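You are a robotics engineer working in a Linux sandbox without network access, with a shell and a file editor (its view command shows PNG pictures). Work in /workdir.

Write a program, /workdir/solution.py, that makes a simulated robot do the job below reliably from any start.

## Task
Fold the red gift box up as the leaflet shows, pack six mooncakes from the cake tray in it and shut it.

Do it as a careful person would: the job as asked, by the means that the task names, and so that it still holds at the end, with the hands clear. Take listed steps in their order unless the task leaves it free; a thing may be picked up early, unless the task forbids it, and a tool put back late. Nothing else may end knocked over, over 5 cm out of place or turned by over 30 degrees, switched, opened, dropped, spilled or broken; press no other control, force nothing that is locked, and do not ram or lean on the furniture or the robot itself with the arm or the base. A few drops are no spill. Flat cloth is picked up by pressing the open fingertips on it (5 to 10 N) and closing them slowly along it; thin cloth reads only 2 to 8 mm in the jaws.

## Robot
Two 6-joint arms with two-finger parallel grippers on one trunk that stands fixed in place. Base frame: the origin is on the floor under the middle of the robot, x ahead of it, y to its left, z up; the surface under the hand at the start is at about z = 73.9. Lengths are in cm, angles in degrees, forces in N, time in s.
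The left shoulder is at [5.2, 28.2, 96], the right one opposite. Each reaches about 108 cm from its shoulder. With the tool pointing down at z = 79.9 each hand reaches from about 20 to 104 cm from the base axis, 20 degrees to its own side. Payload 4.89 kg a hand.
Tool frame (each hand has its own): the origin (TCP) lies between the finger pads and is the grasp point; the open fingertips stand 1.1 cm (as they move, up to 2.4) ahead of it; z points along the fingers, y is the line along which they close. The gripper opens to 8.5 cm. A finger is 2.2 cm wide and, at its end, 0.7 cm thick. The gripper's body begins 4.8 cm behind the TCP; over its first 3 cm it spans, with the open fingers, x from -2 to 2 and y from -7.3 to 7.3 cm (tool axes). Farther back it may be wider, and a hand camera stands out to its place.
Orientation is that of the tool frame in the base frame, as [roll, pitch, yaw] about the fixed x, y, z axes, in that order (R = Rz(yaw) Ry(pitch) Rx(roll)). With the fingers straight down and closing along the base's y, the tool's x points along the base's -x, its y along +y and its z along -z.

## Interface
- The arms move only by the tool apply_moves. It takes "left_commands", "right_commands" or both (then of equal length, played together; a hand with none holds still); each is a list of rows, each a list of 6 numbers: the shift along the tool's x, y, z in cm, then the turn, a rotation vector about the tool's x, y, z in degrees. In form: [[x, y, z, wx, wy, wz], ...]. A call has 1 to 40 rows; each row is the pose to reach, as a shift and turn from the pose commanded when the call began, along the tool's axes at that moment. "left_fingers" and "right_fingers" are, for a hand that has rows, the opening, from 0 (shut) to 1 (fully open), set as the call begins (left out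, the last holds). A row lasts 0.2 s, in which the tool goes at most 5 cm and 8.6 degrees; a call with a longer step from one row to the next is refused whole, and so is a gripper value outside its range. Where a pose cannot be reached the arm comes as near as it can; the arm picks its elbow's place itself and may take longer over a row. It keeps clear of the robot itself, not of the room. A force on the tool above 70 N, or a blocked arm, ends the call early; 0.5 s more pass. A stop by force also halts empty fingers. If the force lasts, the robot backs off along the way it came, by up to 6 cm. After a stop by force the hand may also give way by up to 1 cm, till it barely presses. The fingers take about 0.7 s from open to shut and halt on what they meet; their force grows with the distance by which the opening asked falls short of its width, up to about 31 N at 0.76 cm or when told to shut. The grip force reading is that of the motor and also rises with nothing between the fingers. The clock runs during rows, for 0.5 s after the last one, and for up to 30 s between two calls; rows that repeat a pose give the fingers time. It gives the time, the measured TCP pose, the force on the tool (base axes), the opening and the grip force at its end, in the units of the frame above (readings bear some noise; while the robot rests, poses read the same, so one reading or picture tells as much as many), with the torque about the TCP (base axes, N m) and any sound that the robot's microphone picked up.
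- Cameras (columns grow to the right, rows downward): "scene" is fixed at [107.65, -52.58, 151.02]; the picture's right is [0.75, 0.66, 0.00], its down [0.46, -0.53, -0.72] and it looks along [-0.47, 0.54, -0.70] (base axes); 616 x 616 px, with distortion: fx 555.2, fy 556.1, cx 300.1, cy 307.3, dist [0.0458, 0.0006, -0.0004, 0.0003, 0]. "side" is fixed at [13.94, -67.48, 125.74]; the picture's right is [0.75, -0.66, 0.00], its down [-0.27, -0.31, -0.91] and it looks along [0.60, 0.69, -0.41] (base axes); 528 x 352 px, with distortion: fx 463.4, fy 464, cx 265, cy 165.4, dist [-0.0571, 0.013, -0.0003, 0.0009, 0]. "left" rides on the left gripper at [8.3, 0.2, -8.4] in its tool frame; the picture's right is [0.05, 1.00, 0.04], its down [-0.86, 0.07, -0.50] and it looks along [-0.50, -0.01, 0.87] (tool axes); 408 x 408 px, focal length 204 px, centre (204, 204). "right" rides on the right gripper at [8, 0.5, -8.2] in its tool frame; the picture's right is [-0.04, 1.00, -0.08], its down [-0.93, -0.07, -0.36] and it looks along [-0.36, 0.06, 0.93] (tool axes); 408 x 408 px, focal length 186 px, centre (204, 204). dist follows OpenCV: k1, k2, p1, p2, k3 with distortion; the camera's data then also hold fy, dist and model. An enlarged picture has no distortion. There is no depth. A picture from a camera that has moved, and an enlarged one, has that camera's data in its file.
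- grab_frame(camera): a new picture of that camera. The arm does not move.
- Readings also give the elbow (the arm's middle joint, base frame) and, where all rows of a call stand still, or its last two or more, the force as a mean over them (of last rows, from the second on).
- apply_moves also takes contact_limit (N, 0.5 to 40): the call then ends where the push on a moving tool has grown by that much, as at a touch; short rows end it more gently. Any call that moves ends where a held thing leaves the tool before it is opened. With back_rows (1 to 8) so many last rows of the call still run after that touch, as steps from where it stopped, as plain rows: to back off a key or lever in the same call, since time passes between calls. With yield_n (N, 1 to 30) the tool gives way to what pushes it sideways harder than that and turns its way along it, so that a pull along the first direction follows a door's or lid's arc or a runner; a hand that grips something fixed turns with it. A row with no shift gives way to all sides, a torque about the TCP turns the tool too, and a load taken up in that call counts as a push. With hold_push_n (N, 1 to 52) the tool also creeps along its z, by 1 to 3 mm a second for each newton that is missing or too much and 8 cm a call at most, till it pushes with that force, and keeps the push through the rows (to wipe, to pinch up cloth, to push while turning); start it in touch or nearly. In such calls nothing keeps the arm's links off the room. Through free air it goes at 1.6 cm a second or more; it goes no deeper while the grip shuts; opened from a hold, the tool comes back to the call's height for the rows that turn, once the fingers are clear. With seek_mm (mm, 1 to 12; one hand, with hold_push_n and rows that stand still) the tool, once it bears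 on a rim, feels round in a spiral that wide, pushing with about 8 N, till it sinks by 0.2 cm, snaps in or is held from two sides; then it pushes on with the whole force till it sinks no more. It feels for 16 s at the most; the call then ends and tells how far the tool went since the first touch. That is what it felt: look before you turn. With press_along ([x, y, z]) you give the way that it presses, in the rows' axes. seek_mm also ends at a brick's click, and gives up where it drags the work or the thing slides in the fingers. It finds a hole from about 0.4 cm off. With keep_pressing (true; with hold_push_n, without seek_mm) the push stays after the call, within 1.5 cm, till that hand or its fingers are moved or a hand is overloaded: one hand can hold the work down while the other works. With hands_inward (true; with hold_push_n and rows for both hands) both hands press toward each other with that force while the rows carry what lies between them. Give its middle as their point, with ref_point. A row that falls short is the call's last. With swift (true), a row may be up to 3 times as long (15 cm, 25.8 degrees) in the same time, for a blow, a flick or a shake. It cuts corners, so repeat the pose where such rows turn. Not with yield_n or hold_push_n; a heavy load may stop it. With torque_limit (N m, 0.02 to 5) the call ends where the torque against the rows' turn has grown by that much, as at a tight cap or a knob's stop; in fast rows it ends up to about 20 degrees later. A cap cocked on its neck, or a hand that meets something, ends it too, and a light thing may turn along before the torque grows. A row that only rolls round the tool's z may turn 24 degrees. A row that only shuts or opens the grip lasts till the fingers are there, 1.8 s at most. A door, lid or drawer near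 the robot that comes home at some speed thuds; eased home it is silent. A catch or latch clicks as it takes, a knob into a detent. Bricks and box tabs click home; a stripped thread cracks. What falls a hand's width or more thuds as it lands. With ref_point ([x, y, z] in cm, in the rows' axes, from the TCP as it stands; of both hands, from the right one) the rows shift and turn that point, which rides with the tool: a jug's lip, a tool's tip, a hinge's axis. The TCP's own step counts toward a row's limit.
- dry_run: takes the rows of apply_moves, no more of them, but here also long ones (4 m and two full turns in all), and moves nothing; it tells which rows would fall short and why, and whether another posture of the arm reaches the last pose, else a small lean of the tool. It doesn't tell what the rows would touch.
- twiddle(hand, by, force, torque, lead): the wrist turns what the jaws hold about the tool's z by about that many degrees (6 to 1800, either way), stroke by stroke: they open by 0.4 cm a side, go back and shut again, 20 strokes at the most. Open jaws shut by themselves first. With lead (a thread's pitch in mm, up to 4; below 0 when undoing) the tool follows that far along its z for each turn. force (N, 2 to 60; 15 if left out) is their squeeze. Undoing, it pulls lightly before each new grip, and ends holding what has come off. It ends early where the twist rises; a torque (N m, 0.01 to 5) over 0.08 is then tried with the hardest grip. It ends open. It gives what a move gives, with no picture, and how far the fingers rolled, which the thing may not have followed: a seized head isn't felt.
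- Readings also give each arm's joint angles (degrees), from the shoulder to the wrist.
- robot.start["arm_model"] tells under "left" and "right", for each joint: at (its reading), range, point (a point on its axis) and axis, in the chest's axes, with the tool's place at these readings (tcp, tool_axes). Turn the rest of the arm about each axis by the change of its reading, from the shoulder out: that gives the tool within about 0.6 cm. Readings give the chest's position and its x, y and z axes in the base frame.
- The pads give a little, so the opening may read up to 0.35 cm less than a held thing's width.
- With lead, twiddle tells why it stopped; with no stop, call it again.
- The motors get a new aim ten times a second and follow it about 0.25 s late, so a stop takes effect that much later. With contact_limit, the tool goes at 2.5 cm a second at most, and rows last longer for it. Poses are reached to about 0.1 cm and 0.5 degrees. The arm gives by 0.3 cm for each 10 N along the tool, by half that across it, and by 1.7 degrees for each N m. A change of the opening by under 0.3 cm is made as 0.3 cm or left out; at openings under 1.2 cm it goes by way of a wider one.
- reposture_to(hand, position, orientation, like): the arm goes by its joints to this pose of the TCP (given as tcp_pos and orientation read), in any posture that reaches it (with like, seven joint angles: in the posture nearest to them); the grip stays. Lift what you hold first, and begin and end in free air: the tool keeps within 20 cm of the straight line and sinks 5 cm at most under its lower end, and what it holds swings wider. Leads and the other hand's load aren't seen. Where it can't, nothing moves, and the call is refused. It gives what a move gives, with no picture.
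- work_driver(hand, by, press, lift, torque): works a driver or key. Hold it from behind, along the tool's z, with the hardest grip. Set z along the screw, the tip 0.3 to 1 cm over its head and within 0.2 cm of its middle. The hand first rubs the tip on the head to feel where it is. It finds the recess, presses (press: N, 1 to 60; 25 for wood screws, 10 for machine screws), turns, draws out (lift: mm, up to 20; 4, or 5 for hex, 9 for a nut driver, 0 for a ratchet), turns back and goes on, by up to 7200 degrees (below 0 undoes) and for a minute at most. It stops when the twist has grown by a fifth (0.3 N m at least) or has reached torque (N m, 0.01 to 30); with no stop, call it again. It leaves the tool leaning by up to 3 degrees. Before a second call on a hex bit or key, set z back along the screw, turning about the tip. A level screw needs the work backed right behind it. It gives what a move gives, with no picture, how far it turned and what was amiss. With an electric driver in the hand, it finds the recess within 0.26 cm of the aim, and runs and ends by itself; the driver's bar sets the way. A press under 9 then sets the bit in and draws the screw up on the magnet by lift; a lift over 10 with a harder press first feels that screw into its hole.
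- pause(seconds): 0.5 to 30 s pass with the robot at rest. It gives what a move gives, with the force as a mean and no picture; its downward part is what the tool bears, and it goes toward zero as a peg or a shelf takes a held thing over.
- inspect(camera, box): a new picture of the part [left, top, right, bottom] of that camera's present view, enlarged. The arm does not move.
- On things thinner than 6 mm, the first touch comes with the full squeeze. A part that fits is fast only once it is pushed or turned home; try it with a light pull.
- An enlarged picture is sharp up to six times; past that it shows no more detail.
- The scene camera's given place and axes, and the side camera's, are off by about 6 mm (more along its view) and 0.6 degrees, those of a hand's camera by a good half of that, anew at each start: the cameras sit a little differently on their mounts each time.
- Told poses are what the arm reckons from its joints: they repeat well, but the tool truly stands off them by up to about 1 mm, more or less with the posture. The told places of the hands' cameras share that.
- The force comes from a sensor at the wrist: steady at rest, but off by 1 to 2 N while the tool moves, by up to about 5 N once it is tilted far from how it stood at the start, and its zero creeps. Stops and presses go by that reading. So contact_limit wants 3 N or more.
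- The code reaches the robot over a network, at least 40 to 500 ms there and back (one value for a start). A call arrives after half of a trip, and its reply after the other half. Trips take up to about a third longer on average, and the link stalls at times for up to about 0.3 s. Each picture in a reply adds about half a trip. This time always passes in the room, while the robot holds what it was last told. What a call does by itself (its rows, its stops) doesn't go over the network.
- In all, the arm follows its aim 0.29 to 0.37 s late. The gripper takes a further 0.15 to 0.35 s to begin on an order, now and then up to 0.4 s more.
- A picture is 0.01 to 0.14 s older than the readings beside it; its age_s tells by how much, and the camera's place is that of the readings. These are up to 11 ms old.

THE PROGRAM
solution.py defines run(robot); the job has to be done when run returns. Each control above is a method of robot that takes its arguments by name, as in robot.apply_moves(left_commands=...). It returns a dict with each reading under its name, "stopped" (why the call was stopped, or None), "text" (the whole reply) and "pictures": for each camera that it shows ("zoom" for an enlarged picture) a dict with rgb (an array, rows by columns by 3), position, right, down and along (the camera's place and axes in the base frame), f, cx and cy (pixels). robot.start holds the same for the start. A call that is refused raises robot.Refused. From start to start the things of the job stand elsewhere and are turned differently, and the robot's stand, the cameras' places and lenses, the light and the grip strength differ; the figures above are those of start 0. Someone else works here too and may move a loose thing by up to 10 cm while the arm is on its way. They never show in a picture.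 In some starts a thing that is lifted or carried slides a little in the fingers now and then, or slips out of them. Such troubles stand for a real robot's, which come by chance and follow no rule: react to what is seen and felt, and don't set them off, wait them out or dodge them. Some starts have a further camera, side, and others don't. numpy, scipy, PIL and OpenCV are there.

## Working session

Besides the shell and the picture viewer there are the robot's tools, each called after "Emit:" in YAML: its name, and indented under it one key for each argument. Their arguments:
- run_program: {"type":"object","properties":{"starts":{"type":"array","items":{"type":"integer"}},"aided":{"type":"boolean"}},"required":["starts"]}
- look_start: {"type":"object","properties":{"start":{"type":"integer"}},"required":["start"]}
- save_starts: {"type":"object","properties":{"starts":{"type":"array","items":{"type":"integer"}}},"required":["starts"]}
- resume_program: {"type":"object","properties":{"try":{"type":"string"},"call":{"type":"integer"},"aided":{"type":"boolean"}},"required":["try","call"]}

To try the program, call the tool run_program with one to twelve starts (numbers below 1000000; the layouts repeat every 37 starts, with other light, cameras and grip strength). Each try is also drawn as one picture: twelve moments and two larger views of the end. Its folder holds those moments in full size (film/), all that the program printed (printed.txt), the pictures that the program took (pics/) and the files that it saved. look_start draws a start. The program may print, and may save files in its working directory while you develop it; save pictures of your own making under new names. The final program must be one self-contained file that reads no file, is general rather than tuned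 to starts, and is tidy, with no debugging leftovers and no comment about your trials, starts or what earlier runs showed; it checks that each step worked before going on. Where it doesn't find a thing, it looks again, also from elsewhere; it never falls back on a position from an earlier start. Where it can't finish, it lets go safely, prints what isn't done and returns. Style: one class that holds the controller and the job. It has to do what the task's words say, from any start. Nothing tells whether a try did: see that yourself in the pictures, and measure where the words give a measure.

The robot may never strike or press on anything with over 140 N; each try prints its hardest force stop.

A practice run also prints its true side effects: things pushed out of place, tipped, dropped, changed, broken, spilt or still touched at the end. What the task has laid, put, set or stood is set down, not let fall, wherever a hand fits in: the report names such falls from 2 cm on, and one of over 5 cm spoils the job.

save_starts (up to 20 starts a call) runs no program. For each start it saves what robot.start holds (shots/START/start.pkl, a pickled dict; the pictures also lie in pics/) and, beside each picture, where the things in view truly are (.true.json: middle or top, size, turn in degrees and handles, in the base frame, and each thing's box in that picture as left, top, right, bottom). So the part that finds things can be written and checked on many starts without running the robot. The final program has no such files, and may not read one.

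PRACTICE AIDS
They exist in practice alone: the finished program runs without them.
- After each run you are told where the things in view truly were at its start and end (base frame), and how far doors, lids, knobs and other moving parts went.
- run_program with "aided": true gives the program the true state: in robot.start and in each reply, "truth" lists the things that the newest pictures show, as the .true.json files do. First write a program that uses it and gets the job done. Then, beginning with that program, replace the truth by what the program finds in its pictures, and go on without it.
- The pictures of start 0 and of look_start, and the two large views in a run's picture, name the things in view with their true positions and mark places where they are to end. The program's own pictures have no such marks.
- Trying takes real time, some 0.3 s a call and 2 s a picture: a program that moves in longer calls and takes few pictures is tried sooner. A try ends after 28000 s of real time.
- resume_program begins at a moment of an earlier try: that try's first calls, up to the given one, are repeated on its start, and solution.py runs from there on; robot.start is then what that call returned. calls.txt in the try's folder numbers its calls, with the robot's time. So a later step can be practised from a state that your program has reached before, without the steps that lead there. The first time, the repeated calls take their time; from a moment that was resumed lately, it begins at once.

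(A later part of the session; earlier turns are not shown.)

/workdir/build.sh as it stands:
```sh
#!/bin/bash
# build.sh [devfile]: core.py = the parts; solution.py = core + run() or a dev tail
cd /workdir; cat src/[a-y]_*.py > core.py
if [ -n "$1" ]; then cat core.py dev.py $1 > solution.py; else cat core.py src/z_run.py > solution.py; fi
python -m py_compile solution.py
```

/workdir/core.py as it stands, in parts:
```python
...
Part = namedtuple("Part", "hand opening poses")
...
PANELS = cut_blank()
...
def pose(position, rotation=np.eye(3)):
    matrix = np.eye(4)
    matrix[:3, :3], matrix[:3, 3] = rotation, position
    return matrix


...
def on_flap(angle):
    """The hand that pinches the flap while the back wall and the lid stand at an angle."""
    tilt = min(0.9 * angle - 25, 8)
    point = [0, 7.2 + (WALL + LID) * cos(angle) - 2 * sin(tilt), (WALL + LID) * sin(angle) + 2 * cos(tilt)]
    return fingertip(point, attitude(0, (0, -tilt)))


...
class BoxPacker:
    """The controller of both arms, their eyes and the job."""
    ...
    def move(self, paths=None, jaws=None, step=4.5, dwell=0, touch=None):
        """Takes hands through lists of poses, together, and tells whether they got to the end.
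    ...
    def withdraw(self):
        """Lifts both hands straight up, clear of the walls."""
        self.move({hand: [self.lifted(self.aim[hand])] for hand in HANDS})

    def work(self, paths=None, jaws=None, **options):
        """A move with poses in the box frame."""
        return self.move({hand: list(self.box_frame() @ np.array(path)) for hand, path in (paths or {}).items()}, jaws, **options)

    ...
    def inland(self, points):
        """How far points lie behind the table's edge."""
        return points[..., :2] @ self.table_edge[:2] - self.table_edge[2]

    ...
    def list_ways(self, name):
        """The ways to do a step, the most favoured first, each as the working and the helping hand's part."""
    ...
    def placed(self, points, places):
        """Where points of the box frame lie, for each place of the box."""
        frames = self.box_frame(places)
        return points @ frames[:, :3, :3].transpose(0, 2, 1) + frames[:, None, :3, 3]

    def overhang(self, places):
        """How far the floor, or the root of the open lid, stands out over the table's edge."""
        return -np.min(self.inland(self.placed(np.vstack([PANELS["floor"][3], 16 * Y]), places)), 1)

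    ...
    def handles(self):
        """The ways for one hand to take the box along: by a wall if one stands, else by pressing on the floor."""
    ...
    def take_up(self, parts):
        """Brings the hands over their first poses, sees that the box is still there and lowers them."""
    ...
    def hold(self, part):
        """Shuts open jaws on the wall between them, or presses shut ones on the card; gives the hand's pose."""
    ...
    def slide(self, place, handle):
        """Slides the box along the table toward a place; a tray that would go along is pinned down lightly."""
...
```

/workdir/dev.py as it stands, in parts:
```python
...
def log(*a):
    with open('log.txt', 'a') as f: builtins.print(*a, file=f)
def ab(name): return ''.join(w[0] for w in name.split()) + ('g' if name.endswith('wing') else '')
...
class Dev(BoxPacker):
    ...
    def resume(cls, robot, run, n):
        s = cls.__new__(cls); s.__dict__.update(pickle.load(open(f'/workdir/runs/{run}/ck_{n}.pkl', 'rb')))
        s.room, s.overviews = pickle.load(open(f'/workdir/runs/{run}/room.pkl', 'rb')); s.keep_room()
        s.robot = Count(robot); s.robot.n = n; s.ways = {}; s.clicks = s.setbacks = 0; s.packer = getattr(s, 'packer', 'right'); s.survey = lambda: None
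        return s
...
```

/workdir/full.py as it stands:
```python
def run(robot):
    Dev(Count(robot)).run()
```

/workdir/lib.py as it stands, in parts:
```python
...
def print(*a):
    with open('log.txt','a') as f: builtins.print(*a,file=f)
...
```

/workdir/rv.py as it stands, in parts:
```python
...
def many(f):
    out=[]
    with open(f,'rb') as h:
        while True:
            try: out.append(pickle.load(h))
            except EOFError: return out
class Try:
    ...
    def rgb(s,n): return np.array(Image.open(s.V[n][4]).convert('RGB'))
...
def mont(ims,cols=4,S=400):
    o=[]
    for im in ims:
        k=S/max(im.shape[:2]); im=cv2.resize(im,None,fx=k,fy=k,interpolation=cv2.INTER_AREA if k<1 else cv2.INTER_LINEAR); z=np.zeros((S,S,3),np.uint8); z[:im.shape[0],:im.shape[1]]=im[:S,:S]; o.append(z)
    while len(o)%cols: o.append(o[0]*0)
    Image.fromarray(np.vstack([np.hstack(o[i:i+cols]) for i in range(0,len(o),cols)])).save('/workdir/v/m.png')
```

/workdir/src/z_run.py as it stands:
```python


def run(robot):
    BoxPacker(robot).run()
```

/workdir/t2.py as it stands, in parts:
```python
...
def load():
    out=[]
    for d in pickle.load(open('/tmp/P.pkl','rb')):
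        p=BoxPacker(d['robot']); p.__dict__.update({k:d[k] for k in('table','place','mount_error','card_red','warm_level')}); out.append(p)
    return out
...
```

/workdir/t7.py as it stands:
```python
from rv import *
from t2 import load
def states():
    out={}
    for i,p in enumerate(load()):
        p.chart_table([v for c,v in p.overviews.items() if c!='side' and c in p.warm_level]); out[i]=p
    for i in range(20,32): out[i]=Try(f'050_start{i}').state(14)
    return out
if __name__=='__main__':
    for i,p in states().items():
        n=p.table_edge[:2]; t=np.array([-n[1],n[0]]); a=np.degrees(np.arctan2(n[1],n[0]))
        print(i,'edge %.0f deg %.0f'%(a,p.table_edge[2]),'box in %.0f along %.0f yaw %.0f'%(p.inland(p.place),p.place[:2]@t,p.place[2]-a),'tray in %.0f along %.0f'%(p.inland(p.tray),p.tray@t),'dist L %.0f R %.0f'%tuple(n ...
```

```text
truly, at the start (base frame, cm): red gift box middle [82.4, -2.0, 74.1], turned -12.0 degrees; mooncake middle [82.2, -35.3, 75.7], turned 57.0 degrees; red gift box inside top [82.4, -1.9, 74.2], turned -12.0 degrees; mooncake middle [82.6, -26.8, 75.7], turned -120.0 degrees; mooncake middle [90.1, -29.2, 75.7], turned 1.0 degrees; mooncake middle [81.5, -43.3, 75.7], turned 83.0 degrees; mooncake middle [90.0, -43.3, 75.7], turned 171.0 degrees; mooncake middle [88.7, -36.8, 75.7], turned -140.0 degrees; cake tray middle [86.3, -34.7, 74.5], turned -7.0 degrees; red gift box left side middle [70.4, 0.5, 74.1], turned to 0.0 degrees (shut 90.0, open 0.0); red gift box left front ear middle [68.5, -9.3, 74.1], turned to -0.0 degrees (shut 90.0, open 0.0); red gift box left back ear middle [72.4, 10.0, 74.1], turned to 0.0 degrees (shut 90.0, open 0.0); red gift box inner wall middle [79.3, -17.1, 74.1], turned to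 -0.0 degrees (shut 90.0, open 0.0); red gift box left lid wing middle [75.3, 19.5, 74.1], turned to 0.0 degrees (shut 90.0, open 0.0); red gift box wall top middle [79.9, -14.4, 74.1], turned to -0.0 degrees (shut 90.0, open 0.0); red gift box front wall middle [80.4, -11.6, 74.1], turned to -0.0 degrees (shut 90.0, open 0.0)
truly, at the end (base frame, cm): red gift box middle [74.7, 31.6, 74.1], turned 64.0 degrees; mooncake middle [82.2, -35.3, 75.7], turned 57.0 degrees; red gift box inside top [74.6, 31.7, 74.2], turned 64.0 degrees; mooncake middle [82.6, -26.8, 75.7], turned -120.0 degrees; mooncake middle [90.1, -29.2, 75.7], turned 1.0 degrees; mooncake middle [81.5, -43.3, 75.7], turned 83.0 degrees; mooncake middle [90.0, -43.3, 75.7], turned 171.0 degrees; mooncake middle [88.7, -36.8, 75.7], turned -140.0 degrees; red gift box left side middle [70.6, 22.9, 76.8], turned to 89.3 degrees (shut 90.0, open 0.0); red gift box left front ear middle [78.1, 22.6, 76.8], turned to 89.6 degrees (shut 90.0, open 0.0); red gift box left back ear middle [65.5, 28.4, 76.7], turned to 91.5 degrees (shut 90.0, open 0.0); red gift box wall top middle [81.0, 28.6, 79.3], turned to 90.4 degrees (shut 90.0, open 0.0); red gift box inner wall middle [80.8, 28.7, 76.8], turned to 88.8 degrees (shut 90.0, open 0.0); red gift box front wall middle [81.2, 28.5, 76.8], turned to 89.5 degrees (shut 90.0, open 0.0); red gift box back wall middle [66.0, 35.8, 75.1], turned to 21.6 degrees (shut 90.0, open 0.0); red gift box left lid wing middle [54.3, 31.2, 80.3], turned to 91.1 degrees (shut 90.0, open 0.0)
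truly, parts that move: red gift box left side turns from 90 (shut) to 0 (open) degrees: 0 at the start, 0 to 156.5 on the way, 89.3 at the end; red gift box left front ear turns from 90 (shut) to 0 (open) degrees: -0 at the start, -46.8 to 172 on the way, 89.6 at the end; red gift box left back ear turns from 90 (shut) to 0 (open) degrees: 0 at the start, -46.7 to 170 on the way, 91.5 at the end; red gift box inner wall turns from 90 (shut) to 0 (open) degrees: -0 at the start, -0 to 97.4 on the way, 88.8 at the end; red gift box left lid wing turns from 90 (shut) to 0 (open) degrees: 0 at the start, 0 to 172 on the way, 91.1 at the end; red gift box wall top turns from 90 (shut) to 0 (open) degrees: -0 at the start, -0 to 101.6 on the way, 90.4 at the end; red gift box front wall turns from 90 (shut) to 0 (open) degrees: -0 at the start, -0 to 90.6 on the way, 89.5 at the end; red gift box back wall turns from 90 (shut) to 0 (open) degrees: -0 at the start, -0.1 to 22.9 on the way, 21.6 at the end
Not done, as there is no room to work on the lid. Still to fold: lid. Cakes still to pack: 6.

start 1029: the program ran to its end; ended at 819 s after 491 calls; force stops 0; side effects: none; picture: runs/055_start1029/film.png
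truly, at the start (base frame, cm): red gift box middle [80.0, 4.6, 74.2], turned -7.0 degrees; mooncake middle [91.7, -33.6, 75.9], turned -12.0 degrees; red gift box inside top [80.0, 4.7, 74.3], turned -7.0 degrees; mooncake middle [93.8, -23.9, 75.9], turned 124.0 degrees; mooncake middle [98.8, -28.3, 75.9], turned -124.0 degrees; mooncake middle [80.9, -31.0, 75.9], turned 57.0 degrees; mooncake middle [85.3, -36.3, 75.9], turned 12.0 degrees; mooncake middle [88.2, -25.7, 75.9], turned 135.0 degrees; red gift box left side middle [67.8, 6.1, 74.2], turned to -0.0 degrees (shut 90.0, open 0.0); red gift box left back ear middle [69.1, 15.8, 74.2], turned to 0.0 degrees (shut 90.0, open 0.0); red gift box left front ear middle [66.6, -3.7, 74.2], turned to -0.0 degrees (shut 90.0, open 0.0); red gift box left lid wing middle [71.2, 25.5, 74.2], turned to 0.0 degrees (shut 90.0, open 0.0); red gift box back wall middle [81.2, 14.3, 74.2], turned to -0.0 degrees (shut 90.0, open 0.0); red gift box front wall middle [78.7, -5.2, 74.2], turned to -0.0 degrees (shut 90.0, open 0.0); red gift box lid middle [82.4, 23.7, 74.2], turned to 0.0 degrees (shut 90.0, open 0.0); red gift box wall top middle [78.4, -8.0, 74.2], turned to -0.0 degrees (shut 90.0, open 0.0)
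truly, at the end (base frame, cm): red gift box middle [77.8, 0.6, 74.2], turned 0.0 degrees; mooncake middle [83.2, 3.3, 75.7], turned -124.0 degrees; red gift box inside top [77.8, 0.8, 74.3], turned 0.0 degrees; mooncake middle [83.4, -2.1, 75.7], turned 120.0 degrees; mooncake middle [77.8, 3.2, 75.7], turned 124.0 degrees; mooncake middle [77.9, -2.1, 75.7], turned 57.0 degrees; mooncake middle [72.5, 3.3, 75.7], turned -12.0 degrees; mooncake middle [72.5, -2.1, 75.7], turned 12.0 degrees; red gift box left front ear middle [71.1, -6.3, 76.8], turned to 89.6 degrees (shut 90.0, open 0.0); red gift box left back ear middle [71.0, 7.6, 76.8], turned to 91.6 degrees (shut 90.0, open 0.0); red gift box wall top middle [77.8, -6.4, 79.4], turned to 89.0 degrees (shut 90.0, open 0.0); red gift box front wall middle [77.8, -6.6, 76.8], turned to 89.5 degrees (shut 90.0, open 0.0); red gift box back wall middle [77.9, 7.9, 76.8], turned to 87.8 degrees (shut 90.0, open 0.0); red gift box lid flap middle [77.8, -5.7, 77.7], turned to 89.6 degrees (shut 90.0, open 0.0); red gift box inner wall middle [77.8, -6.1, 76.8], turned to 90.2 degrees (shut 90.0, open 0.0); red gift box left lid wing middle [68.6, 0.8, 77.7], turned to 90.7 degrees (shut 90.0, open 0.0)
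truly, parts that move: red gift box left side turns from 90 (shut) to 0 (open) degrees: -0 at the start, -0.2 to 156 on the way, 89.4 at the end; red gift box left back ear turns from 90 (shut) to 0 (open) degrees: 0 at the start, -44.6 to 172 on the way, 91.6 at the end; red gift box left front ear turns from 90 (shut) to 0 (open) degrees: -0 at the start, -44.7 to 172 on the way, 89.6 at the end; red gift box left lid wing turns from 90 (shut) to 0 (open) degrees: 0 at the start, 0 to 172 on the way, 90.7 at the end; red gift box back wall turns from 90 (shut) to 0 (open) degrees: -0 at the start, -0.1 to 90.5 on the way, 87.8 at the end; red gift box front wall turns from 90 (shut) to 0 (open) degrees: -0 at the start, -0 to 90.5 on the way, 89.5 at the end; red gift box lid turns from 90 (shut) to 0 (open) degrees: 0 at the start, -0.4 to 89.9 on the way, 89.9 at the end; red gift box wall top turns from 90 (shut) to 0 (open) degrees: -0 at the start, -0 to 92.1 on the way, 89 at the end
The box is folded, packed with six mooncakes and shut.

start 1030: the program ran to its end; ended at 888 s after 521 calls; force stops 0; side effects: none; picture: runs/055_start1030/film.png
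truly, at the start (base frame, cm): red gift box middle [78.4, 26.9, 74.5], turned 30.0 degrees; mooncake middle [77.7, -18.8, 76.1], turned -163.0 degrees; red gift box inside top [78.4, 27.0, 74.6], turned 30.0 degrees; mooncake middle [70.6, -18.5, 76.1], turned 157.0 degrees; mooncake middle [80.0, -11.8, 76.1], turned -94.0 degrees; mooncake middle [84.7, -20.4, 76.1], turned 129.0 degrees; mooncake middle [86.5, -13.5, 76.1], turned -42.0 degrees; mooncake middle [72.6, -13.2, 76.1], turned -63.0 degrees; red gift box left side middle [67.8, 20.9, 74.5], turned to 0.0 degrees (shut 90.0, open 0.0); red gift box left back ear middle [63.0, 29.4, 74.5], turned to 0.0 degrees (shut 90.0, open 0.0); red gift box left front ear middle [72.8, 12.3, 74.5], turned to -0.0 degrees (shut 90.0, open 0.0); red gift box left lid wing middle [58.9, 38.4, 74.5], turned to 0.0 degrees (shut 90.0, open 0.0); red gift box back wall middle [73.5, 35.5, 74.5], turned to -0.0 degrees (shut 90.0, open 0.0); red gift box front wall middle [83.3, 18.4, 74.5], turned to -0.0 degrees (shut 90.0, open 0.0); cake tray middle [79.3, -16.2, 74.9], turned 90.0 degrees; red gift box wall top middle [84.7, 16.0, 74.5], turned to -0.0 degrees (shut 90.0, open 0.0)
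truly, at the end (base frame, cm): red gift box middle [65.6, 20.5, 74.5], turned 9.0 degrees; mooncake middle [70.7, 24.0, 75.9], turned -68.0 degrees; red gift box inside top [65.6, 20.6, 74.6], turned 9.0 degrees; mooncake middle [71.4, 18.7, 75.9], turned -99.0 degrees; mooncake middle [65.2, 22.8, 75.9], turned 153.0 degrees; mooncake middle [66.1, 17.7, 75.9], turned -48.0 degrees; mooncake middle [60.0, 22.0, 75.9], turned -168.0 degrees; mooncake middle [60.8, 16.8, 75.9], turned 125.0 degrees; red gift box left back ear middle [57.7, 26.2, 77.1], turned to 91.2 degrees (shut 90.0, open 0.0); red gift box back wall middle [64.4, 27.7, 77.1], turned to 87.7 degrees (shut 90.0, open 0.0); red gift box left lid wing middle [56.5, 19.1, 78.0], turned to 91.1 degrees (shut 90.0, open 0.0); red gift box left side middle [56.1, 18.9, 77.1], turned to 89.1 degrees (shut 90.0, open 0.0); red gift box right back ear middle [71.2, 28.4, 77.1], turned to 91.2 degrees (shut 90.0, open 0.0); red gift box lid middle [65.5, 21.0, 80.0], turned to 89.7 degrees (shut 90.0, open 0.0); cake tray middle [79.3, -16.2, 74.9], turned 90.0 degrees; red gift box left front ear middle [60.1, 12.5, 77.1], turned to 89.6 degrees (shut 90.0, open 0.0)
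truly, parts that move: red gift box left side turns from 90 (shut) to 0 (open) degrees: 0 at the start, 0 to 158.3 on the way, 89.1 at the end; red gift box left back ear turns from 90 (shut) to 0 (open) degrees: 0 at the start, -53.4 to 171.7 on the way, 91.2 at the end; red gift box left front ear turns from 90 (shut) to 0 (open) degrees: -0 at the start, -53.5 to 171.1 on the way, 89.6 at the end; red gift box left lid wing turns from 90 (shut) to 0 (open) degrees: 0 at the start, 0 to 172 on the way, 91.1 at the end; red gift box back wall turns from 90 (shut) to 0 (open) degrees: -0 at the start, -0.1 to 90.5 on the way, 87.7 at the end; red gift box front wall turns from 90 (shut) to 0 (open) degrees: -0 at the start, -0 to 90.6 on the way, 89.5 at the end; red gift box wall top turns from 90 (shut) to 0 (open) degrees: -0 at the start, -0 to 88.8 on the way, 85.5 at the end; red gift box right side turns from 90 (shut) to 0 (open) degrees: 0 at the start, 0 to 154.8 on the way, 89.2 at the end
The box is folded, packed with six mooncakes and shut.
```

View /workdir/runs/055_start1027/film.png

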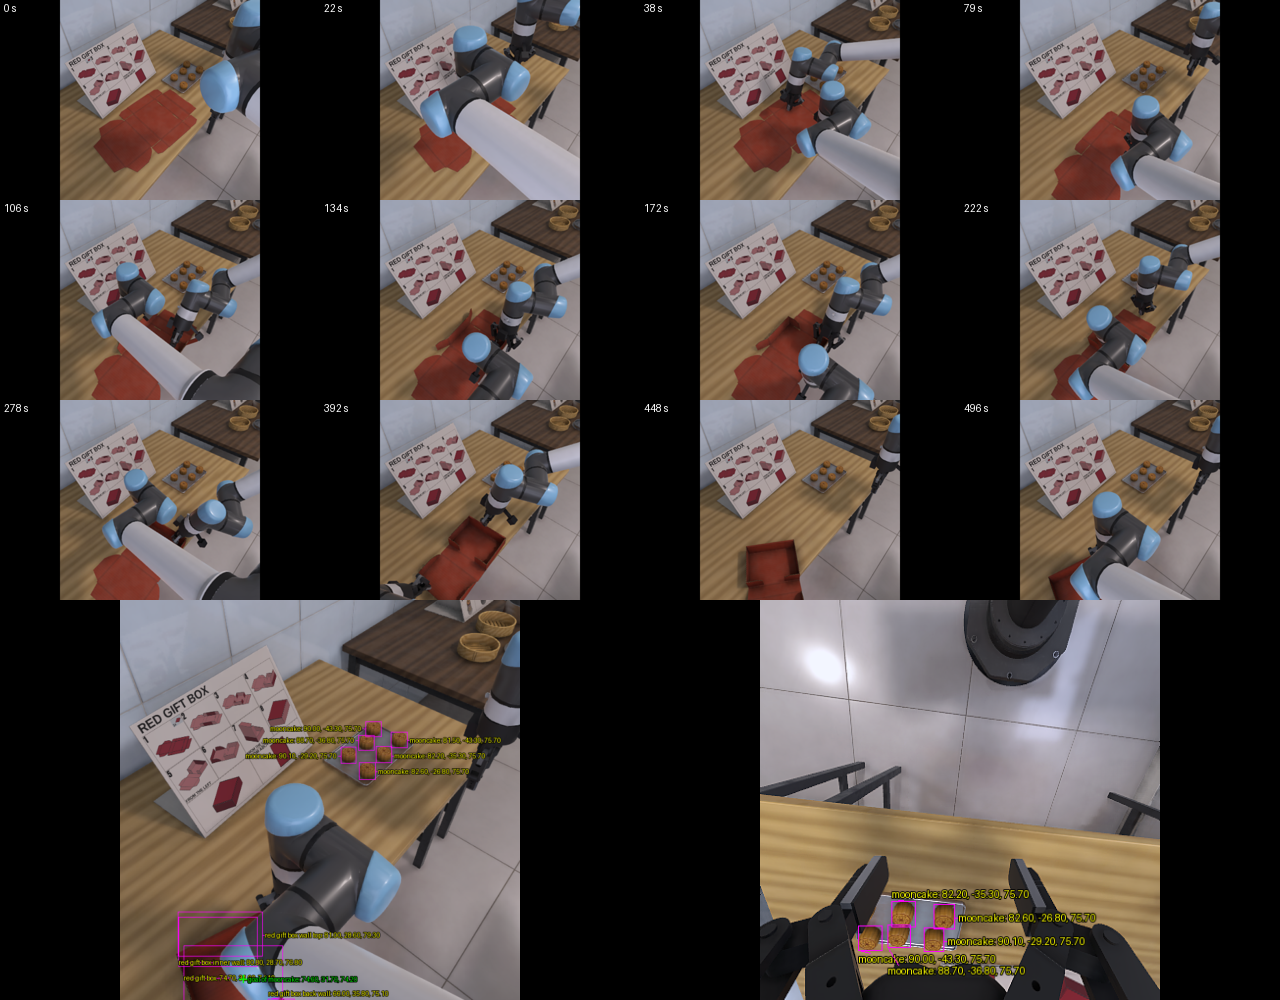

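```bash
cd /workdir && tail -62 runs/055_start1027/calls.txt | awk '{printf "%s:%s:%s ", $1,$2,substr($4,1,4)}'; echo; ls runs/055_start1027/pics | grep png | tail -24 | tr '\n' ' '; ./build.sh full.py
```

```text
241:427.9:appl 242:428.0:grab 243:428.2:grab 244:428.4:insp 245:430.5:appl 246:431.5:appl 247:431.6:grab 248:431.8:grab 249:432.0:insp 250:435.8:appl 251:435.9:grab 252:436.1:grab 253:439.1:appl 254:439.2:grab 255:439.4:grab 256:443.9:appl 257:444.0:grab 258:444.2:grab 259:444.3:grab 260:447.4:appl 261:447.5:grab 262:453.7:appl 263:453.8:grab 264:454.0:grab 265:454.1:insp 266:456.1:appl 267:457.2:appl 268:457.4:grab 269:457.5:grab 270:457.7:insp 271:461.9:appl 272:462.0:grab 273:462.1:grab 274:462.3:insp 275:464.2:appl 276:465.3:appl 277:465.4:grab 278:465.6:grab 279:465.7:insp 280:469.2:appl 281:469.4:grab 282:469.5:grab 283:472.6:appl 284:472.7:grab 285:472.9:grab 286:477.4:appl 287:477.5:grab 288:477.7:grab 289:477.8:grab 290:481.1:appl 291:481.2:grab 292:487.8:appl 293:487.9:grab 294:488.1:grab 295:488.3:insp 296:490.6:appl 297:491.6:appl 298:491.7:grab 299:491.9:grab 300:492.1:insp 301:494.8:appl 302:495.8:appl 
305_zoom.png 308_left.png 309_right.png 310_zoom.png 312_left.png 313_right.png 314_zoom.png 317_left.png 318_right.png 319_zoom.png 321_left.png 322_right.png 325_left.png 326_right.png 328_left.png 329_right.png 330_scene.png 332_scene.png 334_left.png 335_right.png 336_zoom.png 339_left.png 340_right.png 341_zoom.png 
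```

Emit:
run_program:
  starts: [1027]
  aided: true

```text
start 1027: the program ran to its end; ended at 494 s after 303 calls; force stops 0; side effects: none; picture: runs/056_start1027/film.png
truly, at the start (base frame, cm): red gift box middle [82.4, -2.0, 74.1], turned -12.0 degrees; mooncake middle [82.2, -35.3, 75.7], turned 57.0 degrees; red gift box inside top [82.4, -1.9, 74.2], turned -12.0 degrees; mooncake middle [82.6, -26.8, 75.7], turned -120.0 degrees; mooncake middle [90.1, -29.2, 75.7], turned 1.0 degrees; mooncake middle [81.5, -43.3, 75.7], turned 83.0 degrees; mooncake middle [90.0, -43.3, 75.7], turned 171.0 degrees; mooncake middle [88.7, -36.8, 75.7], turned -140.0 degrees; cake tray middle [86.3, -34.7, 74.5], turned -7.0 degrees; red gift box left side middle [70.4, 0.5, 74.1], turned to 0.0 degrees (shut 90.0, open 0.0); red gift box left front ear middle [68.5, -9.3, 74.1], turned to -0.0 degrees (shut 90.0, open 0.0); red gift box left back ear middle [72.4, 10.0, 74.1], turned to 0.0 degrees (shut 90.0, open 0.0); red gift box inner wall middle [79.3, -17.1, 74.1], turned to -0.0 degrees (shut 90.0, open 0.0); red gift box left lid wing middle [75.3, 19.5, 74.1], turned to 0.0 degrees (shut 90.0, open 0.0); red gift box wall top middle [79.9, -14.4, 74.1], turned to -0.0 degrees (shut 90.0, open 0.0); red gift box front wall middle [80.4, -11.6, 74.1], turned to -0.0 degrees (shut 90.0, open 0.0)
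truly, at the end (base frame, cm): red gift box middle [74.7, 31.6, 74.1], turned 64.0 degrees; mooncake middle [82.2, -35.3, 75.7], turned 57.0 degrees; red gift box inside top [74.6, 31.7, 74.2], turned 64.0 degrees; mooncake middle [82.6, -26.8, 75.7], turned -120.0 degrees; mooncake middle [90.1, -29.2, 75.7], turned 1.0 degrees; mooncake middle [81.5, -43.3, 75.7], turned 83.0 degrees; mooncake middle [90.0, -43.3, 75.7], turned 171.0 degrees; mooncake middle [88.7, -36.8, 75.7], turned -140.0 degrees; red gift box left side middle [70.5, 23.0, 76.7], turned to 89.3 degrees (shut 90.0, open 0.0); red gift box left front ear middle [78.1, 22.6, 76.8], turned to 89.6 degrees (shut 90.0, open 0.0); red gift box left back ear middle [65.6, 28.4, 76.7], turned to 92.3 degrees (shut 90.0, open 0.0); red gift box wall top middle [81.0, 28.6, 79.3], turned to 91.0 degrees (shut 90.0, open 0.0); red gift box inner wall middle [80.8, 28.7, 76.8], turned to 88.2 degrees (shut 90.0, open 0.0); red gift box front wall middle [81.2, 28.5, 76.7], turned to 89.5 degrees (shut 90.0, open 0.0); red gift box back wall middle [66.0, 35.8, 75.1], turned to 21.6 degrees (shut 90.0, open 0.0); red gift box left lid wing middle [54.3, 31.2, 80.3], turned to 90.7 degrees (shut 90.0, open 0.0)
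truly, parts that move: red gift box left side turns from 90 (shut) to 0 (open) degrees: 0 at the start, 0 to 156.5 on the way, 89.3 at the end; red gift box left front ear turns from 90 (shut) to 0 (open) degrees: -0 at the start, -46.6 to 169.5 on the way, 89.6 at the end; red gift box left back ear turns from 90 (shut) to 0 (open) degrees: 0 at the start, -46.5 to 171.3 on the way, 92.3 at the end; red gift box inner wall turns from 90 (shut) to 0 (open) degrees: -0 at the start, -0 to 96.5 on the way, 88.2 at the end; red gift box left lid wing turns from 90 (shut) to 0 (open) degrees: 0 at the start, -0.2 to 172 on the way, 90.7 at the end; red gift box wall top turns from 90 (shut) to 0 (open) degrees: -0 at the start, -0 to 102.1 on the way, 91 at the end; red gift box front wall turns from 90 (shut) to 0 (open) degrees: -0 at the start, -0 to 90.6 on the way, 89.5 at the end; red gift box back wall turns from 90 (shut) to 0 (open) degrees: -0 at the start, -0.2 to 22.9 on the way, 21.6 at the end
Not done, as there is no room to work on the lid. Still to fold: lid. Cakes still to pack: 6.
```

```bash
cd /workdir && ./build.sh && grep -n "back wall \[" runs/056_start1027/log.txt | head -1; awk '/ flap \[/{p=1} p' runs/056_start1027/log.txt | cut -c1-175 | head -44; grep -E "^ m 2(2[0-9]|3[0-6]|4[1-6]) " runs/056_start1027/moves.txt | cut -c1-150
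```

```text
57:   back wall [('l', [0.0, -0.0, 25.0]), ('r', [0.0, -13.0, -0.0])] [1.79]
   flap [('l', [-90.0, -0.0, -0.0]), ('r', [0.0, -0.0, -35.0])] [1.39]
   look 204 [74.62  9.82 -1.23] err [ 0.12 -0.08 -0.23] 60/60 99/99 117/121 
   look 216 [74.7   9.64 -1.29] err [ 0.1  -0.16 -0.29] 85/86 99/101 93/97 f=79/83
== choose call 216 t 385.8
   back wall [('l', [0.0, -0.0, 25.0]), ('r', [0.0, -13.0, -0.0])] [1.79]
   look 220 [74.66  9.72 -1.34] err [ 0.06 -0.08 -0.34] 230/238 138/145 172/178 f=83/83
   look 232 [75.26 10.79  2.55] err [ 0.06 -0.11 -0.45] 131/132 105/110 80/87 bw=21 f=47/48
== choose call 232 t 413.9
   slide [75.26 10.79  2.55] -> [76.76 10.79  2.55] left 2.8 False
   look 236 [76.22 12.96 11.03] err [ 0.32 -0.04  0.03] 62/81 69/114 117/118 bw=21/23
   TROUBLE 236 RuntimeError: the box has been moved
   look 241 [76.55 14.17 15.37] err [ 0.25 -0.03  0.37] 62/80 73/111 107/111 bw=21/23
== choose call 241 t 423.2
   slide [76.55 14.17 15.37] -> [78.05 12.17 15.37] left 2.8 False
   look 245 [76.87 15.5  20.04] err [ 0.27 -0.1   0.04] 73/93 70/119 96/97 bw=22/23
   TROUBLE 245 RuntimeError: the box has been moved
   look 250 [77.01 16.92 24.33] err [0.21 0.12 0.33] 46/80 86/105 85/92 bw=23/23
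   spot 262 9
chart 74.01 [ 1.   -0.09 63.74] [ 86.17 -36.37] {'scene': array([-0.23,  0.59,  0.15,  0.4 , -0.16, -0.34]), 'right': array([ 0.18,  0.52, -0.25,  0.03,  0.37,  0.65]), 'left'
== choose call 262 t 446.1
   slide [77.01 16.92 24.33] -> [78.51 10.92 24.33] left 2.8 False
   look 266 [76.8  25.03 50.24] err [ 0.2  -0.17 -0.76] 84/91 14/37 43/73 bw=22/22
   TROUBLE 266 RuntimeError: the box has been moved
   look 271 [76.52 26.3  54.08] err [ 0.22 -0.1   0.08] 75/84 14/20 62/70 bw=22/22
== choose call 271 t 455.9
   slide [76.52 26.3  54.08] -> [78.02 12.3  24.08] left 2.8 False
   look 275 [76.36 27.7  59.02] err [ 0.36 -0.2   0.02] 80/85 0/5 38/38 bw=24/22
   TROUBLE 275 RuntimeError: the box has been moved
   look 280 [76.08 28.57 61.21] err [ 0.28 -0.23  0.21] 77/79 0/0 38/38 bw=24/22
   spot 292 10
chart 74.01 [ 1.   -0.1  63.74] [ 85.08 -34.48] {'scene': array([-0.23,  0.59,  0.15,  0.4 , -0.16, -0.34]), 'right': array([ 0.18,  0.52, -0.25,  0.03,  0.37,  0.65]), 'left'
== choose call 292 t 480.2
   slide [76.08 28.57 61.21] -> [79.08 10.57 21.21] left 2.8 False
   look 296 [75.04 31.54 64.55] err [ 0.34 -0.06  0.55] 76/78 0/0 30/30 bw=25/22
   TROUBLE 296 RuntimeError: the box has been moved
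   look 301 [75.04 31.56 64.47] err [ 0.34 -0.04  0.47] 76/78 0/0 29/29 bw=26/22
== choose call 301 t 490.1
   TROUBLE 301 RuntimeError: there is no room to work on the lid
 m 221 take_up l[ 0. 28.7 5.5] F[ 0. -1. -1.] w5.0/0.0 r[-0. -6.9 2.4] F[ 0. -1. 0.] w2.99/0.0
 m 222 hold l[ 0. 28.7 5.5] F[ 0. -1. -1.] w5.0/0.0 r[-0. -6.9 2.4] F[ 0. -1. 0.] w0.65/27.9
 m 223 crease_back l[-0. 27. 1.8] F[ 0. -0. -1.] w5.0/0.1 r[-0. -6.9 2.4] F[ 0. -1. 0.] w0.65/27.9
 m 224 hold l[-0. 27. 1.8] F[ 0. -1. -1.] w0.2/21.8 r[-0. -6.9 2.4] F[ 0. -0. 0.] w0.65/27.9
 m 225 crease_back l[ 0. 5.3 20.9] F[-1. 1. 1.] w0.2/21.2 r[-0. -6.9 2.4] F[ 1. -1. 0.] w0.65/27.7
 m 226 crease_back l[ 0. 23.5 11.5] F[-0. -0. 0.] w0.2/22.0 r[-0.1 -6.9 2.4] F[ 1. -0. 0.] w0.65/28.1
 m 227 crease_back l[ 0. 23.5 11.5] F[-0. -0. 0.] w5.0/0.0 r[-0.1 -6.9 2.4] F[ 0. -0. 0.] w3.04/0.0
 m 228 crease_back l[ 0. 23.4 16.5] F[-0. 1. 0.] w5.0/0.0 r[-0. -6.9 2.4] F[ 0. -0. 0.] w3.04/0.1
 m 229 withdraw l[ 0. 23.4 16.5] F[-0. 0. -0.] w5.0/0.1 r[-0. -6.9 8.7] F[ 0. -1. -0.] w3.04/0.0
 m 233 travel l[-10.1 0.1 8.6] F[ 0. -0. 0.] w2.81/0.0 r[-21.6 -34.8 15.7] F[-0. -1. 0.] w3.04/0.0
 m 242 travel l[-10.1 0.1 8.6] F[-0. -1. -0.] w2.81/0.1 r[-29.7 -32.5 15.6] F[-0. -0. 1.] w4.35/0.1
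 m 246 let_go l[-10.8 -0.2 8.6] F[-1. -1. -0.] w4.11/0.0 r[-33. -31.1 15.6] F[-0. -0. 1.] w5.64/0.0
```

```bash
cd /workdir && ls runs/056_start1027/film | tr '\n' ' '; python - <<'EOF'
from rv import *
T=Try('056_start1027')
for ns,place,before,bent,creases,tr in many(T.d+'/looks.pkl'):
    if 214<ns[-1]<246: print(ns[-1],{k:(round(v['now']),round(v['centre'][2],1)) for k,v in tr.items() if 'now' in v and k in('back wall','lid','flap','near wing','far wing','near back ear','far back ear','near side','far side')},tr['red gift box']['centre'])
mont([T.rgb(n) for n in (218,219,220,230,231,232)],3,500)
EOF
grep -h "bw=" runs/051_*/log.txt | grep " f=" | grep -o "bw=[0-9/]*" | sort | uniq -c | sort -k2 | tr '\n' ' '
```

```text
00_0s.png 01_22s.png 02_38s.png 03_79s.png 04_106s.png 05_135s.png 06_172s.png 07_221s.png 08_278s.png 09_391s.png 10_446s.png 11_494s.png 216 {'flap': (83, 76.3), 'lid': (0, 74.1), 'back wall': (0, 74.1), 'far wing': (91, 76.1), 'near wing': (91, 76.1), 'far back ear': (92, 76.7), 'near back ear': (93, 76.7), 'far side': (89, 76.7)} [74.6, 9.8, 74.1]
220 {'flap': (83, 76.3), 'near side': (89, 76.7), 'far side': (89, 76.7)} [74.6, 9.8, 74.1]
232 {'flap': (48, 82.9), 'near side': (89, 76.7), 'lid': (-2, 78.5)} [75.2, 10.9, 74.1]
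236 {'near side': (89, 76.7), 'near back ear': (92, 76.7), 'back wall': (23, 75.1), 'near wing': (91, 80.5)} [75.9, 13.0, 74.1]
241 {'near side': (89, 76.7), 'near back ear': (92, 76.7), 'back wall': (23, 75.1), 'near wing': (91, 80.5)} [76.3, 14.2, 74.1]
245 {'near side': (89, 76.7), 'near back ear': (92, 76.7), 'back wall': (23, 75.1), 'near wing': (91, 80.5)} [76.6, 15.6, 74.1]
      1 bw=22       1 bw=23/29       1 bw=24/29       3 bw=26       2 bw=26/28       1 bw=27/28      13 bw=28       6 bw=28/28      14 bw=28/29      23 bw=29       2 bw=29/28       8 bw=29/29      10 bw=29/30       6 bw=30       1 bw=30/29       5 bw=30/30       1 bw=31       1 bw=31/29       1 bw=31/30       1 bw=40/29       1 bw=85/88       2 bw=87/88       4 bw=88/88       2 bw=89/88       1 bw=91/88 
```

View /workdir/v/m.png

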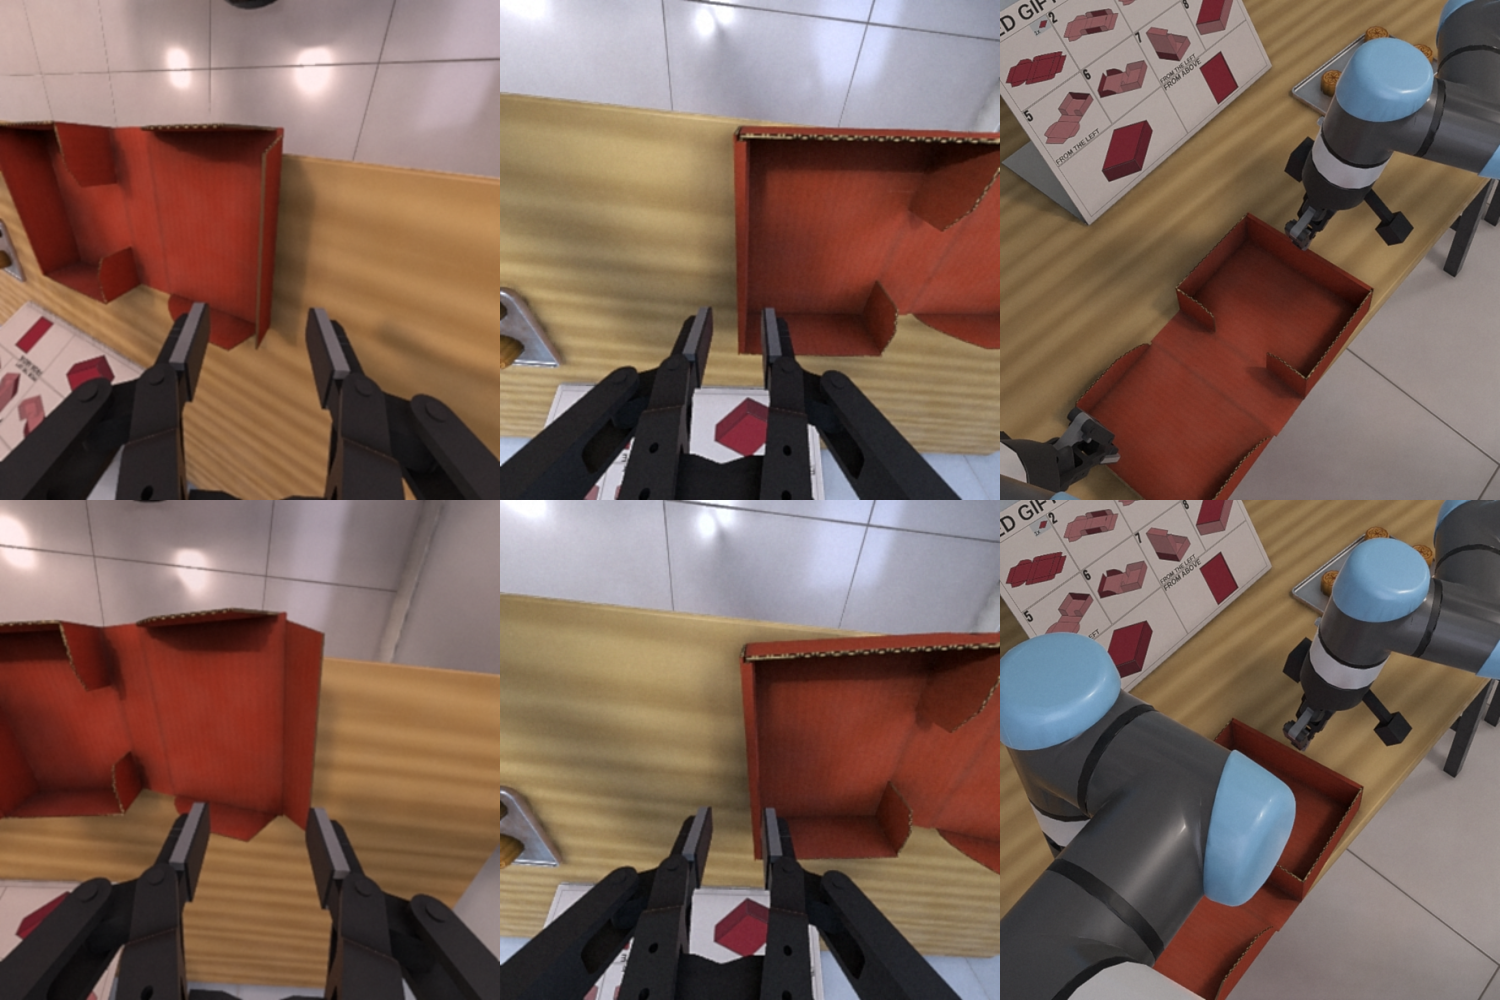

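```bash
cd /workdir && cat > x1.py <<'EOF'
def run(robot):
    s = Dev.resume(robot, '056_start1027', 216)
    def tell(tag):
        s.robot.grab_frame(camera='right'); T = s.robot.truth; b = T['red gift box']
        print(tag, b['centre'], b['yaw'], {ab(k): round(T[k]['now']) for k in ('back wall', 'lid', 'flap') if k in T}, 'overhang', s.overhang([[*b['centre'][:2], b['yaw']]]))
    s.slide(s.place + [3, 0, 0], s.handles()[0][0])
    worker, holder = s.list_ways('back wall')[0]
    s.take_up([worker, holder]); tell('before')
    s.hold(holder); s.work({'left': [on_flap(0)]}, step=2); s.hold(Part('left', 5, [on_flap(0)]))
    s.work({'left': [on_flap(a) for a in range(5, 96, 5)]}); tell('up')
    s.work({'left': [on_flap(a) for a in range(90, 29, -5)]}); tell('down')
    s.move(jaws={'left': 5, 'right': 3}, dwell=3); s.work({'left': [on_flap(30) @ pose(-5 * Z)]}); s.withdraw(); tell('free')
    for k in range(2):
        s.robot.pause(seconds=10); tell('wait')
EOF
./build.sh x1.py
```

```text
(no output)
```

Emit:
resume_program:
  try: "056_start1027"
  call: 216
  aided: true

```text
start 1027: the program ran to its end; ended at 453 s after 34 calls; force stops 0; side effects: none; picture: runs/057_start1027/film.png
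truly, at the start (base frame, cm): red gift box middle [82.4, -2.0, 74.1], turned -12.0 degrees; mooncake middle [82.2, -35.3, 75.7], turned 57.0 degrees; red gift box inside top [82.4, -1.9, 74.2], turned -12.0 degrees; mooncake middle [82.6, -26.8, 75.7], turned -120.0 degrees; mooncake middle [90.1, -29.2, 75.7], turned 1.0 degrees; mooncake middle [81.5, -43.3, 75.7], turned 83.0 degrees; mooncake middle [90.0, -43.3, 75.7], turned 171.0 degrees; mooncake middle [88.7, -36.8, 75.7], turned -140.0 degrees; cake tray middle [86.3, -34.7, 74.5], turned -7.0 degrees; red gift box left side middle [70.4, 0.5, 74.1], turned to 0.0 degrees (shut 90.0, open 0.0); red gift box left front ear middle [68.5, -9.3, 74.1], turned to -0.0 degrees (shut 90.0, open 0.0); red gift box left back ear middle [72.4, 10.0, 74.1], turned to 0.0 degrees (shut 90.0, open 0.0); red gift box inner wall middle [79.3, -17.1, 74.1], turned to -0.0 degrees (shut 90.0, open 0.0); red gift box left lid wing middle [75.3, 19.5, 74.1], turned to 0.0 degrees (shut 90.0, open 0.0); red gift box wall top middle [79.9, -14.4, 74.1], turned to -0.0 degrees (shut 90.0, open 0.0); red gift box front wall middle [80.4, -11.6, 74.1], turned to -0.0 degrees (shut 90.0, open 0.0)
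truly, at the end (base frame, cm): red gift box middle [77.8, 9.8, 74.1], turned -2.0 degrees; mooncake middle [82.2, -35.3, 75.7], turned 57.0 degrees; red gift box inside top [77.8, 9.9, 74.2], turned -2.0 degrees; mooncake middle [82.6, -26.8, 75.7], turned -120.0 degrees; mooncake middle [90.1, -29.2, 75.7], turned 1.0 degrees; mooncake middle [81.5, -43.3, 75.7], turned 83.0 degrees; mooncake middle [90.0, -43.3, 75.7], turned 171.0 degrees; mooncake middle [88.7, -36.8, 75.7], turned -140.0 degrees; red gift box wall top middle [77.6, 2.8, 79.3], turned to 90.8 degrees (shut 90.0, open 0.0); red gift box lid flap middle [78.4, 33.9, 85.6], turned to 48.4 degrees (shut 90.0, open 0.0); red gift box inner wall middle [77.6, 3.1, 76.8], turned to 88.4 degrees (shut 90.0, open 0.0); red gift box front wall middle [77.6, 2.6, 76.7], turned to 89.5 degrees (shut 90.0, open 0.0); red gift box left front ear middle [70.9, 3.0, 76.7], turned to 89.6 degrees (shut 90.0, open 0.0); red gift box right front ear middle [84.3, 2.6, 76.7], turned to 89.6 degrees (shut 90.0, open 0.0); red gift box lid middle [78.3, 27.5, 80.1], turned to -0.2 degrees (shut 90.0, open 0.0); red gift box left side middle [68.1, 10.1, 76.7], turned to 89.3 degrees (shut 90.0, open 0.0)
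truly, parts that move: red gift box left side turns from 90 (shut) to 0 (open) degrees: 0 at the start, 0 to 156.5 on the way, 89.3 at the end; red gift box left front ear turns from 90 (shut) to 0 (open) degrees: -0 at the start, -46.6 to 169.5 on the way, 89.6 at the end; red gift box left back ear turns from 90 (shut) to 0 (open) degrees: 0 at the start, -46.5 to 171.3 on the way, 92.8 at the end; red gift box inner wall turns from 90 (shut) to 0 (open) degrees: -0 at the start, -0 to 96.5 on the way, 88.4 at the end; red gift box left lid wing turns from 90 (shut) to 0 (open) degrees: 0 at the start, -0.2 to 172 on the way, 91 at the end; red gift box wall top turns from 90 (shut) to 0 (open) degrees: -0 at the start, -0 to 102.1 on the way, 90.8 at the end; red gift box front wall turns from 90 (shut) to 0 (open) degrees: -0 at the start, -0 to 90.6 on the way, 89.5 at the end; red gift box back wall turns from 90 (shut) to 0 (open) degrees: -0 at the start, -0.2 to -0 on the way, -0 at the end
before [77.8, 9.9, 74.1] -1.0 {'f': 83} overhang [-2.27]
up [77.8, 9.8, 74.1] -1.0 {'l': 9, 'f': 1} overhang [-2.28]
down [77.8, 9.8, 74.1] -2.0 {'l': 0, 'f': 62} overhang [-2.39]
free [77.8, 9.8, 74.1] -2.0 {'l': 0, 'f': 48} overhang [-2.39]
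wait [77.8, 9.8, 74.1] -2.0 {'l': 0, 'f': 48} overhang [-2.39]
wait [77.8, 9.8, 74.1] -2.0 {'l': 0, 'f': 48} overhang [-2.39]
```

```bash
cd /workdir && ./build.sh && cat > t18.py <<'EOF'
from rv import *
import re
out=[]
for d in sorted(glob.glob('runs/04[6-9]_*')+glob.glob('runs/05[016]_*')):
    if not os.path.exists(d+'/log.txt'): continue
    L=open(d+'/log.txt').read().split('\n'); idx=[i for i,l in enumerate(L) if l.startswith('   back wall [')]
    if not idx: continue
    i=idx[-1]; n=[int(l.split()[3]) for l in L[:i] if l.startswith('== choose')][-1]
    p=BoxPacker.__new__(BoxPacker); p.__dict__.update(pickle.load(open(f'{d}/ck_{n}.pkl','rb')))
    P=[];bw=[]
    for l in L[i:]:
        if l.startswith('   look'):
            P.append([float(x) for x in re.search(r'\[(.*?)\]',l)[1].split()]); m=re.search(r'bw=([\d/]+)',l); bw.append(m[1] if m else '')
        if len(P)==3: break
    if len(P)<3: continue
    P=np.array(P); c=-p.inland(p.placed(PANELS['floor'][3],P[:1]))[0]
    out.append((round(float(c.max()),1),d[5:].replace('start',''),'back' if PANELS['floor'][3][c.argmax()][1]>0 else 'front',(P[2]-P[0]).round(1).tolist(),bw[1]))
for o in sorted(out,reverse=True)[:22]: print(*o)
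print(len(out))
EOF
python t18.py; cat t8.py
```

```text
0.8 056_1027 back [1.6, 3.2, 12.4] 21
0.6 051_39 front [0.0, -0.2, 0.3] 30
-0.2 051_59 back [0.1, -0.2, 0.1] 29
-0.5 051_64 back [-0.1, -0.1, -0.7] 29
-0.8 051_42 back [-0.1, -0.2, -0.2] 29
-1.3 050_27 back [0.1, -0.1, 0.2] 29
-1.5 050_22 back [0.1, -0.2, 0.2] 29
-1.6 050_28 back [0.0, -0.1, -0.2] 29
-1.6 050_25 back [0.1, -0.1, 0.0] 30
-1.7 051_66 back [0.0, -0.0, 0.1] 29
-2.0 051_63 back [0.0, 0.0, -0.2] 30
-2.0 050_30 back [0.0, -0.1, -0.5] 29
-2.0 050_23 back [-0.0, -0.1, 0.0] 29
-2.0 050_21 back [0.1, -0.1, -0.1] 30
-2.0 050_20 back [0.1, -0.1, 0.1] 29
-2.1 051_61 back [0.1, -0.0, -0.7] 30
-2.6 051_68 back [0.1, -0.3, 0.5] 29
-2.6 051_45 back [0.1, -0.1, 0.3] 29
-2.6 050_31 back [-0.0, -0.2, 0.4] 29
-3.3 051_58 back [0.0, 0.1, -0.1] 29
-3.7 050_29 back [0.1, 0.0, 0.1] 29
-7.2 050_26 front [0.1, -0.2, 0.1] 29
22
# planner on synthetic stands: t8.py seed count  |  t8.py L layouts... | t8.py S i,ang,dist,side ...
from t7 import *
import copy,time
try: S=pickle.load(open('/tmp/S.pkl','rb'))
except Exception:
    S=states()
    for p in S.values(): p.overviews=p.robot=p.reading=None; p.room=p.room[0],p.room[1].astype(np.float32)
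    pickle.dump(S,open('/tmp/S.pkl','wb'))
np.set_printoptions(precision=0,suppress=True,linewidth=200)
def restand(p,ang,dist,side):
    n=p.table_edge[:2]; a0=np.degrees(np.arctan2(n[1],n[0])); d0=p.table_edge[2]
    M=pose(0*Z,turn(ang*Z))@pose([dist-d0,side,0])@pose(0*Z,turn(-a0*Z)); I=np.linalg.inv(M)
    p.place=np.array([*carry(M,[*p.place[:2],0])[:2],p.place[2]+ang-a0]); p.tray=carry(M,[*p.tray,0])[:2]
    p.table_edge=np.array([cos(ang),sin(ang),dist]); er=p.elbow_room; p.elbow_room=lambda pts: er(carry(I,pts))
W={}
def plan(p,tag,short=False):
    t=time.time(); out=[tag,str(p.place)]; p.ways=W; p.packer='right'; p.setbacks=0
    def slide(place,way): u='T'*int(p.under_tray()); p.place=place; out.append(f'>{place}{way.hand[0]}{u}')
    p.slide=slide; stages=[dict(s) for s in STAGES]; ok=True; low=9
    try:
        while stages:
            name,way=p.choose(stages); r=p.rate_step(name,[p.place])[1][0]; low=min(low,r); p.angles[name]=stages[0].pop(name)
            if name=='inner wall': p.angles|={'front wall':90,'wall top':90}
            out.append(''.join(w[0] for w in name.split())+':'+way[0].hand[0]+str([w is way for w in p.ways[name]].index(True))+('(%.1f)'%r if r<0 else ''))
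            stages=[s for s in stages if s]
        w=p.packing_ways(); k=p.rate(w,[p.place])[0][0]; out.append(f'pack {w[k][0].hand}{k%3} {np.linalg.norm(p.tray-SHOULDERS[w[k][0].hand][:2]):.0f}')
    except RuntimeError as e: out.append('FAIL '+str(e)[-16:]); ok=False
    if short and ok and low>=0: out=[tag,str(sum(o[0]=='>' for o in out)),out[-1]]
    print(re.sub(r'\.? +',' ',' '.join(out)).replace('[ ','[').replace('.]',']'),round(time.time()-t),flush=True)
if sys.argv[1]=='L':
    for i in sys.argv[2:] or S: plan(copy.deepcopy(S[int(i)]),str(i))
elif sys.argv[1]=='S':
    for q in sys.argv[2:]:
        i,*st=map(int,q.split(',')); p=copy.deepcopy(S[i]); restand(p,*st); plan(p,q)
else:
    R=np.random.default_rng(int(sys.argv[1]))
    for _ in range(int(sys.argv[2])):
        i=R.integers(32); p=copy.deepcopy(S[i]); st=R.integers(0,16),R.integers(60,69),R.integers(-3,4); restand(p,*st); plan(p,','.join(map(str,(i,*st))),True)
```

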